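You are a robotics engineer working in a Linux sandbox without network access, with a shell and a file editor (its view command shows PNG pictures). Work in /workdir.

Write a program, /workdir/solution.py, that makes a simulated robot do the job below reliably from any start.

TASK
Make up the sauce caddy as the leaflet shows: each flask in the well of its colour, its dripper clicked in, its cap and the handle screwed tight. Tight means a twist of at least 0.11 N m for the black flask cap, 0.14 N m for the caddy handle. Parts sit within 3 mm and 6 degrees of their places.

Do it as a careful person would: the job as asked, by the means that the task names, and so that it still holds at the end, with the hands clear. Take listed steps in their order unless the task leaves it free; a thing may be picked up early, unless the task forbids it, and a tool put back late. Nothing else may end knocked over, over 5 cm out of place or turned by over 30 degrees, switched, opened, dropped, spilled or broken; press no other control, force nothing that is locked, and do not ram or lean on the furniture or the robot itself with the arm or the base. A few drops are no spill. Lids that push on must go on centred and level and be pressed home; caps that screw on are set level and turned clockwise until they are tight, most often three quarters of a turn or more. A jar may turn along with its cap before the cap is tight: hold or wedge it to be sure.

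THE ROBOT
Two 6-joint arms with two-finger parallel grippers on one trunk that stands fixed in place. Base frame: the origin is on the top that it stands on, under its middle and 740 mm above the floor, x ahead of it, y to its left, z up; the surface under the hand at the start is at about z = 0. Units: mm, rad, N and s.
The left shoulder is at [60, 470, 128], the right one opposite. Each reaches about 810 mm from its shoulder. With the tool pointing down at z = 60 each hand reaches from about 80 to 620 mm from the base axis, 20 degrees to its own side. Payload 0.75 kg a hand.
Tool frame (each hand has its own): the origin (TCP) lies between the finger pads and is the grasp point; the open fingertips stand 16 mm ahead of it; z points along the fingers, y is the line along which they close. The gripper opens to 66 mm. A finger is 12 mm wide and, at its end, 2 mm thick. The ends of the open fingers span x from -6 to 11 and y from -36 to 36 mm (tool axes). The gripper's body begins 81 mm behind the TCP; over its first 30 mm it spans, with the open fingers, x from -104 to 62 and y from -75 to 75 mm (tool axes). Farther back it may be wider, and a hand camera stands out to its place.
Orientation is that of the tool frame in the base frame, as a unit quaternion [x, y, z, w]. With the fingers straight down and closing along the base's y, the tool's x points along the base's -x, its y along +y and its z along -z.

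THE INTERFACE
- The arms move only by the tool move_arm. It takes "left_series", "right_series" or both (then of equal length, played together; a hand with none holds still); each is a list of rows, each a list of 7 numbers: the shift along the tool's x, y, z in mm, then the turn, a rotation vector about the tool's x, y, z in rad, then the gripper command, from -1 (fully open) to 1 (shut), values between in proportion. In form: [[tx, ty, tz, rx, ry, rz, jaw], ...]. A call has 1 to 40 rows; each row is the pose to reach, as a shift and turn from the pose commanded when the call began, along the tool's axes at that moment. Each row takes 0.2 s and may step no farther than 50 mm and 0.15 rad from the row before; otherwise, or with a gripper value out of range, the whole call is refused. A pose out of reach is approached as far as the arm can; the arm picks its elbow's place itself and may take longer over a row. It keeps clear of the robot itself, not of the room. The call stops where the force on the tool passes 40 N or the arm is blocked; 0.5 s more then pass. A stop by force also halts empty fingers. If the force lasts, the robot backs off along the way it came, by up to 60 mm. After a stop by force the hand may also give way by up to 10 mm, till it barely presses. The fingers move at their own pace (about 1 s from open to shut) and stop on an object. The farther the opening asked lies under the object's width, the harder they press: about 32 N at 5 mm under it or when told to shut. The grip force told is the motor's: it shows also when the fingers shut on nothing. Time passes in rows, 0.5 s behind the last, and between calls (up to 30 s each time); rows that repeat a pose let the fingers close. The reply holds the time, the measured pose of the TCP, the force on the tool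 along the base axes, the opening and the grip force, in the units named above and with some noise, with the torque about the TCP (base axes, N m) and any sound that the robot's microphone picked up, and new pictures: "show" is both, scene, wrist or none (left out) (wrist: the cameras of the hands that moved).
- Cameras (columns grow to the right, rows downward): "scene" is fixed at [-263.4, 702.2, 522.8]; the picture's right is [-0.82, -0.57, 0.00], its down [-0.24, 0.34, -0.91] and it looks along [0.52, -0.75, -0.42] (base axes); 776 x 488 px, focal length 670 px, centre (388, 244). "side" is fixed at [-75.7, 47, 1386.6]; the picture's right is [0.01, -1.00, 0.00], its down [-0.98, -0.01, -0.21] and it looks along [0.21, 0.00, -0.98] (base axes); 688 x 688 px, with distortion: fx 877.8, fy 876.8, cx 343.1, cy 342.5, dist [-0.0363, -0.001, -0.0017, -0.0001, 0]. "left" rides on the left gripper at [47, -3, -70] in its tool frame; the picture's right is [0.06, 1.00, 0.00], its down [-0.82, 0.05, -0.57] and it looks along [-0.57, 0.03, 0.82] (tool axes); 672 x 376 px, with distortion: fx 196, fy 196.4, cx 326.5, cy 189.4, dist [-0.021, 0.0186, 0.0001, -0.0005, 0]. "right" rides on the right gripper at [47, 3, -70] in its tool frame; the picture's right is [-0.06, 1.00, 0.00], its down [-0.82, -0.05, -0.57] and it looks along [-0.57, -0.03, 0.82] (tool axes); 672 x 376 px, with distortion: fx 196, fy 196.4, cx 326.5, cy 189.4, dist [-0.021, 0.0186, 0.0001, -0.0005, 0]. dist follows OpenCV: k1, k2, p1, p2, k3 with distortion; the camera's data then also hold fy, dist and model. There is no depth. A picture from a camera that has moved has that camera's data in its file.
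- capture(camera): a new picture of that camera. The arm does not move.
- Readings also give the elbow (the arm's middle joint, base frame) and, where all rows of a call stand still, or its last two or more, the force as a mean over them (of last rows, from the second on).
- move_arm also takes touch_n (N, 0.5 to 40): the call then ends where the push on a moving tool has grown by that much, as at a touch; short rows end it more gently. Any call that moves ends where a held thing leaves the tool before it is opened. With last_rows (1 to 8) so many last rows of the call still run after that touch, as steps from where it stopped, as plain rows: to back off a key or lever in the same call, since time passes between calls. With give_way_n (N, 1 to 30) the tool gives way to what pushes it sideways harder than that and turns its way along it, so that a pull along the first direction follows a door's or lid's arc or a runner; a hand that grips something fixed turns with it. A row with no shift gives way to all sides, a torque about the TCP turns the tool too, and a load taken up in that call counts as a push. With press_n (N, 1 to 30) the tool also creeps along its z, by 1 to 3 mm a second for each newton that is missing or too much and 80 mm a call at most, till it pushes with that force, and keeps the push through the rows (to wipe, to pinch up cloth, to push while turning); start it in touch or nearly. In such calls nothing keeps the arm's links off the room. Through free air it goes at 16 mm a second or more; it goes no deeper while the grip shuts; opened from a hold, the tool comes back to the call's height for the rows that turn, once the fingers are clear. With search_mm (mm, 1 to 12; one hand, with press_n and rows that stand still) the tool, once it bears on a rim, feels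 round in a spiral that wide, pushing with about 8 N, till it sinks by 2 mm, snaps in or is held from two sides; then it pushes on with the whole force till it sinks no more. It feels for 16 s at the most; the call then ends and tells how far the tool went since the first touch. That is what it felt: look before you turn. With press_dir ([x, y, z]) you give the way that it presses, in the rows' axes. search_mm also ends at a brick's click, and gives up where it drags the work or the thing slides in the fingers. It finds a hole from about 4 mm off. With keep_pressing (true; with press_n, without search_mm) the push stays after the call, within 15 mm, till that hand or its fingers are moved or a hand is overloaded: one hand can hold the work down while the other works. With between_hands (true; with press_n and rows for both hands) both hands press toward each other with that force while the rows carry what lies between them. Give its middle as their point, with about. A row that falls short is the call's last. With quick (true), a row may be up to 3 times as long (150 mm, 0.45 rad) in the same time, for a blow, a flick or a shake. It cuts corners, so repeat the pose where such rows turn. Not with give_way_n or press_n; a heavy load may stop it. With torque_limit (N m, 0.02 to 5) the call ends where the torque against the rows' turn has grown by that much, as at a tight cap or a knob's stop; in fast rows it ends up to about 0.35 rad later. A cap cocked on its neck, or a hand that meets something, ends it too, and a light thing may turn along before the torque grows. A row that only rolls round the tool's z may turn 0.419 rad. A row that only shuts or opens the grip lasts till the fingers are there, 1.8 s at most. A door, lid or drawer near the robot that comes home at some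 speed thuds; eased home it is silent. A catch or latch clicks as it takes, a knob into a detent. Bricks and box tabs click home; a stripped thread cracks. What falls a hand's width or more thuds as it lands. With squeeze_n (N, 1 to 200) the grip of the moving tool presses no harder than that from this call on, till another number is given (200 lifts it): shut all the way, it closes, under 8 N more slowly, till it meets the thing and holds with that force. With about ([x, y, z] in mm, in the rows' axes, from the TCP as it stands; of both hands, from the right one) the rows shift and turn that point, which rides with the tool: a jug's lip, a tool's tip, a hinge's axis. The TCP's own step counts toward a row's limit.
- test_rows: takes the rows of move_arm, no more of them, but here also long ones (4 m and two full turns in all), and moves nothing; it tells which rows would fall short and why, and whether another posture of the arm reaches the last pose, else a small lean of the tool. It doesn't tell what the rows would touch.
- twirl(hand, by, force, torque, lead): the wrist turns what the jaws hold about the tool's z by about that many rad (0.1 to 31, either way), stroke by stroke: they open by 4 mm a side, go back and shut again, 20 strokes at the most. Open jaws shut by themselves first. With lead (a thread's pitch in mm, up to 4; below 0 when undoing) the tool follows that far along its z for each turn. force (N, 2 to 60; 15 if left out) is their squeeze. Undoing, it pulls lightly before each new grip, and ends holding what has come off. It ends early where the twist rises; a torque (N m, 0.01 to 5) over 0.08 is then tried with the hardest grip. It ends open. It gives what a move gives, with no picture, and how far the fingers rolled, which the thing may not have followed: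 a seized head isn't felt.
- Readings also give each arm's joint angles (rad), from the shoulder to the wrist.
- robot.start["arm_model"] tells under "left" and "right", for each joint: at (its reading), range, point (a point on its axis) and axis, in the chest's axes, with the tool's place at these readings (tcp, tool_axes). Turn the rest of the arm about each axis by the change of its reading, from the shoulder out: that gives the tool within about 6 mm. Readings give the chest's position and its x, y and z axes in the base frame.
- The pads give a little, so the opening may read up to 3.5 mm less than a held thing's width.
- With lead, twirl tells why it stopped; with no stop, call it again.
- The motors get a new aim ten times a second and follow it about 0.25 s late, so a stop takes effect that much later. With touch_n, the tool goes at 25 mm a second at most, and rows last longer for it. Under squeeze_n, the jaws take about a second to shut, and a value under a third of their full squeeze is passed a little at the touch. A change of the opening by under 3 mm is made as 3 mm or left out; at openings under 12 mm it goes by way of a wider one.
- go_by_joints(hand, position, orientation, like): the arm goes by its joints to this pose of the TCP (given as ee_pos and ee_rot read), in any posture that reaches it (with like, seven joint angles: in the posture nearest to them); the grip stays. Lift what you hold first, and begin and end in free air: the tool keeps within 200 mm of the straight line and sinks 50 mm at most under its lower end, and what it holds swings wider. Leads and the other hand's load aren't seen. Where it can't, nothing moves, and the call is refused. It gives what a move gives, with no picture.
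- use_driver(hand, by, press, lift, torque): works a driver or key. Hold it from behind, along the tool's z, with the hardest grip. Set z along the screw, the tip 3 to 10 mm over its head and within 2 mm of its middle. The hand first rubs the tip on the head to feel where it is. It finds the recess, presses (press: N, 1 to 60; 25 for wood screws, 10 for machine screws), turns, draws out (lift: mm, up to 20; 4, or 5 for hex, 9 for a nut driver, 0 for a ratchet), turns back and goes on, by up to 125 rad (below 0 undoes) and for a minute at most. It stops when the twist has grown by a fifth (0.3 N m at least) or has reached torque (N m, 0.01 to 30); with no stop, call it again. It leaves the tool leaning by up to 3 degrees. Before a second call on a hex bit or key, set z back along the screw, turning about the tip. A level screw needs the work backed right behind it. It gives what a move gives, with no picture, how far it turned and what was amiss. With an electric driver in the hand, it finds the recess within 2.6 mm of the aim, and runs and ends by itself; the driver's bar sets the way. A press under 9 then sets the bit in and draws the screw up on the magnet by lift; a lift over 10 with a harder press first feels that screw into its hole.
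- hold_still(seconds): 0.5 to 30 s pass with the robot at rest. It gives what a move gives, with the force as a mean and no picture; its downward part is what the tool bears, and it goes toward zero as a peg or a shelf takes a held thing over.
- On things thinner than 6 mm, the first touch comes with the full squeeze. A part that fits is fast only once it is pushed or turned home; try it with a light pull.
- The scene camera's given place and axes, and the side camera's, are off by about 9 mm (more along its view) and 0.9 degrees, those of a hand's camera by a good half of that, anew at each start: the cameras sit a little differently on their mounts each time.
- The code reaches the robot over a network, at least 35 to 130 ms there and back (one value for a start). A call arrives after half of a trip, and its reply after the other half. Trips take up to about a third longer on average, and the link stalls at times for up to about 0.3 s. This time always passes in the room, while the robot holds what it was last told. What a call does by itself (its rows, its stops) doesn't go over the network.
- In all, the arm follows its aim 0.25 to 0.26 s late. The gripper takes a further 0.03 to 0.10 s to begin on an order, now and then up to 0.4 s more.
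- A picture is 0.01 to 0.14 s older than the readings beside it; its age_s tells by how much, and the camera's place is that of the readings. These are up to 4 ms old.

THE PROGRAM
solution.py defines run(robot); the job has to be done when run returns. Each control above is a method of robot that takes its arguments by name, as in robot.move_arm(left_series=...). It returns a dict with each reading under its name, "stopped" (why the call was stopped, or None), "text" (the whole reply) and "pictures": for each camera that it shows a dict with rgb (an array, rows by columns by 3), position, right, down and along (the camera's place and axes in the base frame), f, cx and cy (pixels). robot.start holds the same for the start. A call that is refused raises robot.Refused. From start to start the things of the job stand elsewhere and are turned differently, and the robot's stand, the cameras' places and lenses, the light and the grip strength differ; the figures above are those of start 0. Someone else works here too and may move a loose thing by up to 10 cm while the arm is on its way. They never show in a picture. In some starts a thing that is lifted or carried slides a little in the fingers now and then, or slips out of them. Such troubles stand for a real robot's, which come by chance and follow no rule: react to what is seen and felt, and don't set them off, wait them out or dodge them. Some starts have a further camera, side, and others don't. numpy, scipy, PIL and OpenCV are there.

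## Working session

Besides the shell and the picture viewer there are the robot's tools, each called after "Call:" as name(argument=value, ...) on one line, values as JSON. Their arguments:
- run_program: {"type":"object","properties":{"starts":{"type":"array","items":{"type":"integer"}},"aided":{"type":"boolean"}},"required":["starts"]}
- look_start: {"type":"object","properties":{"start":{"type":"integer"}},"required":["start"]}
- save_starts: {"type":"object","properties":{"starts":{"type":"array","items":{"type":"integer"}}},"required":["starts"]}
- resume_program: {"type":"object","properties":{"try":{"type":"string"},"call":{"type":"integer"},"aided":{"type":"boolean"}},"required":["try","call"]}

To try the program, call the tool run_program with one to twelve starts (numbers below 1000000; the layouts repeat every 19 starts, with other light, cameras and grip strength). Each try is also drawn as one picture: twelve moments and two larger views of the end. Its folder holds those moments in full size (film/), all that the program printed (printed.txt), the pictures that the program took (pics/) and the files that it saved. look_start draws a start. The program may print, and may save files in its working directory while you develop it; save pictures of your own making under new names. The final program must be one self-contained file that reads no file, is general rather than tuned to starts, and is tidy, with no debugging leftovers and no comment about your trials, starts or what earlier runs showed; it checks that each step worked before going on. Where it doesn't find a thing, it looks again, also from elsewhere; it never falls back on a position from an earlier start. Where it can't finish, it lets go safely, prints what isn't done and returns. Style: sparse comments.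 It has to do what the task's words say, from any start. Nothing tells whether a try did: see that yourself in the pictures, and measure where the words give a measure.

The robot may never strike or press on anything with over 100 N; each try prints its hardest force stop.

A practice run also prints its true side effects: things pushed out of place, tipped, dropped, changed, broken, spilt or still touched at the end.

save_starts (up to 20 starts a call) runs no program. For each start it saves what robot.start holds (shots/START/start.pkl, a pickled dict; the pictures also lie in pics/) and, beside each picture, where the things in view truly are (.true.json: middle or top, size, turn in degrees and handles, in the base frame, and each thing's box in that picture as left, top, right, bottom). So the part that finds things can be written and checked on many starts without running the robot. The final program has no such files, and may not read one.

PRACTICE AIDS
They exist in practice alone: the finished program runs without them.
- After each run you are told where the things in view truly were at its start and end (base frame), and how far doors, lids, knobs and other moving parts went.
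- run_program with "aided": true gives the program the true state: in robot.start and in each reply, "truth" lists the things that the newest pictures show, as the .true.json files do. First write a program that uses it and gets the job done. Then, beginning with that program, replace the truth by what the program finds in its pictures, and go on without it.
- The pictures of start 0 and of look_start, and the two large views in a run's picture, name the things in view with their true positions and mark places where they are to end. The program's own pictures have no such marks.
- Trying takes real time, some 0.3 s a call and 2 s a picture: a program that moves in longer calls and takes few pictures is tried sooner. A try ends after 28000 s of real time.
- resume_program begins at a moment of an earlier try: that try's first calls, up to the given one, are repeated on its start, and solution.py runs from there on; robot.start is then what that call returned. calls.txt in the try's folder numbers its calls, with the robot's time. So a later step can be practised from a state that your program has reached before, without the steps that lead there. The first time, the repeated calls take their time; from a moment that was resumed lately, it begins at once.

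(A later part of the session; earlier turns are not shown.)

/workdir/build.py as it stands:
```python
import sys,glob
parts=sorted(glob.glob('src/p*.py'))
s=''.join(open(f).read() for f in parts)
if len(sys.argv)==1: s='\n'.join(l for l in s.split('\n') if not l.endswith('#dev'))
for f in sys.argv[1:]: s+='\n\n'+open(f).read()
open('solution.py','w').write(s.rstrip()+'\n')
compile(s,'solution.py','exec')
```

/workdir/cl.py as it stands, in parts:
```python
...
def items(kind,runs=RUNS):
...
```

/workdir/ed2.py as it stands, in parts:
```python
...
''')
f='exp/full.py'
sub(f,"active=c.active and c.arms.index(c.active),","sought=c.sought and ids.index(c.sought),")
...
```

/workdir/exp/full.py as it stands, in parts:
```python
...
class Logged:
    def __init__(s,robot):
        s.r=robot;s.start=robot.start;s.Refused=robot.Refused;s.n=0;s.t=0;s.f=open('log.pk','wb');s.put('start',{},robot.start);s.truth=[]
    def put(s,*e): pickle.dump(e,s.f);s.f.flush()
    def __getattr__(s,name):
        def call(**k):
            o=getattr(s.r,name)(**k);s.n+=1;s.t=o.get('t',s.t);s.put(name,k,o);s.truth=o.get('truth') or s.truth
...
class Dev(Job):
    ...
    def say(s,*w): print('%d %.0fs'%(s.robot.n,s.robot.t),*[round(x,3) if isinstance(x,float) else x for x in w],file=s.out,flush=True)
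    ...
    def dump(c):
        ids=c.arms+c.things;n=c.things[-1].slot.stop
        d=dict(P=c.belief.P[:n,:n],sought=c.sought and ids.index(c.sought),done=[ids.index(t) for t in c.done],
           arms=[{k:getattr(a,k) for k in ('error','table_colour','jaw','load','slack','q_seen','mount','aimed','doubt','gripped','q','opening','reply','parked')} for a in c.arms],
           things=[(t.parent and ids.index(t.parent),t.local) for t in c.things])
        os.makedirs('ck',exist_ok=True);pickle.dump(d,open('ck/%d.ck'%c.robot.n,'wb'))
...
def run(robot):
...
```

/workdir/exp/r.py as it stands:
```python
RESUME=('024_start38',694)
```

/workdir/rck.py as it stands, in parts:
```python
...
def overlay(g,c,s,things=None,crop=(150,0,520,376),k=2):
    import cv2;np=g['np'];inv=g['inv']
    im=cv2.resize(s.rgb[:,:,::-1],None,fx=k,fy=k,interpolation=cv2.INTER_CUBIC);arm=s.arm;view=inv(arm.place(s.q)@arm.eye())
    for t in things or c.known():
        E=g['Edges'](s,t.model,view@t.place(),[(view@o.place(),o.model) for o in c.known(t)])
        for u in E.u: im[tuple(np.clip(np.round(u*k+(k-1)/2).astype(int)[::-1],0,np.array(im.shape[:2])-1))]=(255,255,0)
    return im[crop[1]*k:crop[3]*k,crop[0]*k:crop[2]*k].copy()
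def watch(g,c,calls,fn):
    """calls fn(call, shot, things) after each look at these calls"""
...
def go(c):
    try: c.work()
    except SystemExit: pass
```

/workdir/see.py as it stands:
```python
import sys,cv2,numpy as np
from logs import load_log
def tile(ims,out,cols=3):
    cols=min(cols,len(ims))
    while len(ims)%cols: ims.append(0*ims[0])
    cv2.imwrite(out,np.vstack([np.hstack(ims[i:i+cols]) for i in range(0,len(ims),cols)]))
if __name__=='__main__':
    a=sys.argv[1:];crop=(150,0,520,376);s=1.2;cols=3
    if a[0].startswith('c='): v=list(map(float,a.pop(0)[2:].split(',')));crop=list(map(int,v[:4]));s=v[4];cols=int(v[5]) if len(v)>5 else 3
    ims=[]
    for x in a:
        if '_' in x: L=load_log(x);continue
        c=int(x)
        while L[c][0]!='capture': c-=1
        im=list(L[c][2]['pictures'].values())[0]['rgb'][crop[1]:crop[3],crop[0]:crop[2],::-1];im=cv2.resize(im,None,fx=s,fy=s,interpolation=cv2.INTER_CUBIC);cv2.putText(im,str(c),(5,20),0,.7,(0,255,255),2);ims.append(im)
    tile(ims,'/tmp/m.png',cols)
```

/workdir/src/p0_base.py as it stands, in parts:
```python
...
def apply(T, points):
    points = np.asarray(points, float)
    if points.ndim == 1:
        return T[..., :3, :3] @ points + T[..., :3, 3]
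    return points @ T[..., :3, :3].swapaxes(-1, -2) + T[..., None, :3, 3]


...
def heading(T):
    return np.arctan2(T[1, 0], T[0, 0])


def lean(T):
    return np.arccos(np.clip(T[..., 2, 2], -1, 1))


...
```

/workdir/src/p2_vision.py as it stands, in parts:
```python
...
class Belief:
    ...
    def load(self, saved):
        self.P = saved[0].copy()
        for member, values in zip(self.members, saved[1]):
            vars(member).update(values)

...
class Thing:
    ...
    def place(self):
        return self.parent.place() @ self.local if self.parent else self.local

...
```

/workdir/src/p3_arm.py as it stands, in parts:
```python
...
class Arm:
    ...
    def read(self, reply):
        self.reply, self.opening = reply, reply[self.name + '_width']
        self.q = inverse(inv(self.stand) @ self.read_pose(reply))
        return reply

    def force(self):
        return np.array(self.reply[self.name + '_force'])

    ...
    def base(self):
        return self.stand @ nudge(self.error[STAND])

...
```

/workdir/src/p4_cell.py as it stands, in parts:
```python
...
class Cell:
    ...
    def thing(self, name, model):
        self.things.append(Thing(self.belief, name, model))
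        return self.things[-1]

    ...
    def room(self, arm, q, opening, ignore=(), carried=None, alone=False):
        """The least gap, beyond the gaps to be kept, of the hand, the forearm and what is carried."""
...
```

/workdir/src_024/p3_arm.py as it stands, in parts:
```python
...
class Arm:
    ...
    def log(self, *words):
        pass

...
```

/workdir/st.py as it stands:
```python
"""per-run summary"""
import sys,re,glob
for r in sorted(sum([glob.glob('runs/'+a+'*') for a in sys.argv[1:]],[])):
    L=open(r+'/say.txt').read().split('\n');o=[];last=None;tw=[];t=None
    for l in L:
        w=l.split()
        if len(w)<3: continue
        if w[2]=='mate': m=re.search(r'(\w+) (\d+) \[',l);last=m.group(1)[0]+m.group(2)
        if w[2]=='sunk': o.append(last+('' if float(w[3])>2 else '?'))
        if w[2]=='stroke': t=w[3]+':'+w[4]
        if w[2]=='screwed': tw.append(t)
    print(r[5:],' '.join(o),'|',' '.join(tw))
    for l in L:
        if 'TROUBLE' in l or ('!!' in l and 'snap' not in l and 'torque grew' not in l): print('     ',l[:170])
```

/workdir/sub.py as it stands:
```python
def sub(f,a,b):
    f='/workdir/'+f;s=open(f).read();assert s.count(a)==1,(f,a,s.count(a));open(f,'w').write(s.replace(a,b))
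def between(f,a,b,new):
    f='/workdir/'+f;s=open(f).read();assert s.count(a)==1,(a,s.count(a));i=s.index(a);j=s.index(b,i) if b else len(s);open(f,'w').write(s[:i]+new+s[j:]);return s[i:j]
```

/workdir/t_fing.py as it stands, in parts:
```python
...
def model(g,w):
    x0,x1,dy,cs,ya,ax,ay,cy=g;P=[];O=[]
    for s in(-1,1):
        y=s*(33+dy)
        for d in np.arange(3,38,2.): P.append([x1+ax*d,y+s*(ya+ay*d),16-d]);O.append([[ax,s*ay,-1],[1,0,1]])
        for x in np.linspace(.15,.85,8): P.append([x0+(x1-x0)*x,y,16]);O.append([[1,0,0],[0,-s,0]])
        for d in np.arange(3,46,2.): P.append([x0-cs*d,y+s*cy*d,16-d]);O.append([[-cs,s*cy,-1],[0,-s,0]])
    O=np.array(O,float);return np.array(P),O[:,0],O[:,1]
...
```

```bash
cd /workdir && cat > ed1.py <<'E'
from sub import *
sub('exp/full.py',"s.f=open('log.pk','wb');","os.makedirs('log',exist_ok=True);s.f=open('log/00000.pk','wb');")
sub('exp/full.py',"    def put(s,*e): pickle.dump(e,s.f);s.f.flush()","""    def put(s,*e):
        if s.f.tell()>3e7: s.f.close();s.f=open('log/%05d.pk'%s.n,'wb')
        pickle.dump(e,s.f);s.f.flush()""")
E
python ed1.py; cat > logs.py <<'E'
import pickle,os,glob
def load_log(run):
    d=run if run.startswith('/') else '/workdir/runs/'+run
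    if os.path.exists(d+'/log.pkl'): return pickle.load(open(d+'/log.pkl','rb'))
    L=[]
    for n in sorted(glob.glob(d+'/log/*.pk')) or [d+'/log.pk']:
        f=open(n,'rb')
        while True:
            try: L.append(pickle.load(f))
            except EOFError: break
    return L
E
echo "MAX_TROUBLES=1" > exp/r.py; python build.py exp/full.py exp/r.py; awk '$1>=745 && $1<=770' runs/037_start105/say.txt | grep -E 'mate|sunk|look.*handle n' | cut -c1-160 | tail -14
```

```text
747 1449s mate handle 14 [-1.86  1.27  2.22] [-1.18  2.99 -2.25] [ 5.4 10.3  4.6]
749 1451s       look 0.67 handle n191 0.67 su0 [ 0.2 -0.   0. ]
753 1460s mate handle 15 [-0.69 -2.45  4.78] [ 2.52 -0.5  -2.51] [5.3 8.3 7.4]
755 1462s       look 0.65 handle n192 0.65 su0 [-0.  0.  0.]
763 1482s mate handle 16 [1.91 0.69 1.71] [ 4.15  1.89 -3.05] [4.2 8.4 2.6]
764 1482s       look 0.68 handle n188 0.68 su0 [-0.1  0.7  0.1]
764 1482s sunk 3.209
768 1487s       look 0.78 caddy n215 0.78 su0 [-0.2  0.1 -0.2] | red fl n59 0.85 su0 [-0.1  0.1  0. ] | yellow n30 0.93 su1 [-0.1 -0.1 -0.1] | green  n50 0.91 s
769 1487s       look 0.79 caddy n207 0.77 su0 [ 0.  -0.  -0.1] | red fl n59 0.91 su1 [-0.1  0.1  0. ] | yellow n28 0.96 su0 [-0.  -0.1 -0. ] | green  n50 0.91 s
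```

Call:
run_program(starts=[101,104,105], aided=true)

```text
start 101: the program ran to its end; ended at 1523 s after 796 calls; force stops 0; side effects: none; picture: runs/038_start101/film.png
truly, at the start (base frame, mm): sauce caddy middle [419.0, 85.0, 20.0], turned 100.0 degrees; red sauce flask middle [462.0, 229.0, 62.0], turned 170.0 degrees; yellow sauce flask middle [457.0, 336.0, 62.0], turned -69.0 degrees; green sauce flask middle [216.0, 49.0, 62.0], turned 60.0 degrees; brown sauce flask middle [350.0, 348.0, 62.0], turned 158.0 degrees; white dripper middle [431.0, -47.0, 34.0], turned -89.0 degrees; black flask cap middle [359.0, -225.0, 16.0], turned -173.0 degrees; white dripper middle [432.0, -89.0, 34.0], turned -89.0 degrees; black flask cap middle [197.0, -333.0, 16.0], turned 119.0 degrees; white dripper middle [433.0, -131.0, 34.0], turned -89.0 degrees; black flask cap middle [275.0, -192.0, 16.0], turned 47.0 degrees; white dripper middle [434.0, -173.0, 34.0], turned -89.0 degrees; black flask cap middle [202.0, -200.0, 16.0], turned -39.0 degrees; caddy handle middle [273.0, -287.0, 10.0], turned -76.0 degrees; dripper holder middle [433.0, -131.0, 15.0], turned -89.0 degrees; leaflet middle [656.0, 77.0, 133.0], turned -91.0 degrees
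truly, at the end (base frame, mm): sauce caddy middle [420.0, 86.0, 20.0], turned 100.0 degrees; red sauce flask middle [390.0, 43.0, 70.0], turned -173.0 degrees; yellow sauce flask middle [377.0, 116.0, 70.0], turned -172.0 degrees; green sauce flask middle [463.0, 56.0, 70.0], turned 7.0 degrees; brown sauce flask middle [449.0, 129.0, 70.0], turned 97.0 degrees; white dripper middle [390.0, 43.0, 136.0], turned -83.0 degrees; black flask cap middle [377.0, 116.0, 135.0], turned -43.0 degrees; white dripper middle [449.0, 129.0, 136.0], turned -52.0 degrees; black flask cap middle [390.0, 43.0, 135.0], turned -108.0 degrees; white dripper middle [377.0, 116.0, 136.0], turned -97.0 degrees; black flask cap middle [463.0, 56.0, 135.0], turned 68.0 degrees; white dripper middle [463.0, 56.0, 136.0], turned 173.0 degrees; black flask cap middle [449.0, 129.0, 135.0], turned -17.0 degrees; caddy handle middle [420.0, 86.0, 115.0], turned -125.0 degrees
missing []
cpu 58 calls 796

start 104: the program ran to its end; ended at 1760 s after 916 calls; force stops 1, the hardest at 44 N; side effects: none; picture: runs/038_start104/film.png
truly, at the start (base frame, mm): sauce caddy middle [413.0, 64.0, 20.0], turned -111.0 degrees; red sauce flask middle [452.0, 288.0, 62.0], turned 180.0 degrees; yellow sauce flask middle [344.0, 231.0, 62.0], turned 144.0 degrees; green sauce flask middle [227.0, 147.0, 62.0], turned 101.0 degrees; brown sauce flask middle [257.0, 376.0, 62.0], turned -64.0 degrees; white dripper middle [370.0, -71.0, 34.0], turned -90.0 degrees; black flask cap middle [219.0, -273.0, 16.0], turned 37.0 degrees; white dripper middle [370.0, -113.0, 34.0], turned -90.0 degrees; black flask cap middle [507.0, -109.0, 16.0], turned 3.0 degrees; white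 dripper middle [370.0, -155.0, 34.0], turned -90.0 degrees; black flask cap middle [495.0, -292.0, 16.0], turned -17.0 degrees; white dripper middle [370.0, -197.0, 34.0], turned -90.0 degrees; black flask cap middle [501.0, -224.0, 16.0], turned -140.0 degrees; caddy handle middle [238.0, -331.0, 10.0], turned -73.0 degrees; dripper holder middle [370.0, -155.0, 15.0], turned -90.0 degrees; leaflet middle [666.0, 162.0, 133.0], turned -86.0 degrees
truly, at the end (base frame, mm): sauce caddy middle [410.0, 64.0, 20.0], turned -113.0 degrees; red sauce flask middle [459.0, 82.0, 70.0], turned 157.0 degrees; yellow sauce flask middle [429.0, 15.0, 70.0], turned 154.0 degrees; green sauce flask middle [391.0, 112.0, 70.0], turned 154.0 degrees; brown sauce flask middle [362.0, 44.0, 70.0], turned -26.0 degrees; white dripper middle [459.0, 82.0, 136.0], turned -94.0 degrees; black flask cap middle [459.0, 82.0, 135.0], turned 168.0 degrees; white dripper middle [391.0, 112.0, 136.0], turned -82.0 degrees; black flask cap middle [429.0, 15.0, 135.0], turned 23.0 degrees; white dripper middle [429.0, 15.0, 136.0], turned -86.0 degrees; black flask cap middle [362.0, 44.0, 135.0], turned 28.0 degrees; white dripper middle [362.0, 44.0, 136.0], turned -86.0 degrees; black flask cap middle [391.0, 112.0, 135.0], turned -13.0 degrees; caddy handle middle [410.0, 64.0, 115.0], turned -173.0 degrees; dripper holder middle [368.0, -155.0, 15.0], turned -90.0 degrees
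419 the left arm was stopped in row 6 (left hand): the force on the tool passed its limit at 44 N (the readings are from after the stop); the commanded pose is now the measured one
missing []
cpu 60 calls 916

start 105: the program ran to its end; ended at 1457 s after 757 calls; force stops 0; side effects: none; picture: runs/038_start105/film.png
truly, at the start (base frame, mm): sauce caddy middle [313.0, -7.0, 20.0], turned 165.0 degrees; red sauce flask middle [205.0, 203.0, 62.0], turned 3.0 degrees; yellow sauce flask middle [310.0, 158.0, 62.0], turned -148.0 degrees; green sauce flask middle [-1.0, 170.0, 62.0], turned -41.0 degrees; brown sauce flask middle [120.0, 182.0, 62.0], turned 93.0 degrees; white dripper middle [212.0, -181.0, 34.0], turned -97.0 degrees; black flask cap middle [357.0, -181.0, 16.0], turned -112.0 degrees; white dripper middle [206.0, -222.0, 34.0], turned -97.0 degrees; black flask cap middle [97.0, -332.0, 16.0], turned -10.0 degrees; white dripper middle [201.0, -264.0, 34.0], turned -97.0 degrees; black flask cap middle [179.0, -64.0, 16.0], turned 88.0 degrees; white dripper middle [196.0, -306.0, 34.0], turned -97.0 degrees; black flask cap middle [92.0, -116.0, 16.0], turned -30.0 degrees; caddy handle middle [244.0, -290.0, 10.0], turned -29.0 degrees; leaflet middle [549.0, -118.0, 133.0], turned -91.0 degrees; dripper holder middle [201.0, -264.0, 15.0], turned -97.0 degrees
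truly, at the end (base frame, mm): sauce caddy middle [313.0, -7.0, 20.0], turned 164.0 degrees; red sauce flask middle [339.0, -53.0, 70.0], turned -19.0 degrees; yellow sauce flask middle [268.0, -32.0, 70.0], turned -108.0 degrees; green sauce flask middle [359.0, 18.0, 70.0], turned 71.0 degrees; brown sauce flask middle [288.0, 38.0, 70.0], turned 162.0 degrees; white dripper middle [339.0, -53.0, 136.0], turned -109.0 degrees; black flask cap middle [339.0, -53.0, 135.0], turned -86.0 degrees; white dripper middle [268.0, -32.0, 136.0], turned -93.0 degrees; black flask cap middle [268.0, -32.0, 135.0], turned -20.0 degrees; white dripper middle [288.0, 38.0, 136.0], turned -78.0 degrees; black flask cap middle [288.0, 38.0, 135.0], turned 178.0 degrees; white dripper middle [359.0, 18.0, 136.0], turned -93.0 degrees; black flask cap middle [359.0, 18.0, 135.0], turned 57.0 degrees; caddy handle middle [313.0, -7.0, 115.0], turned 58.0 degrees; dripper holder middle [200.0, -265.0, 15.0], turned -97.0 degrees
missing []
cpu 73 calls 757
```

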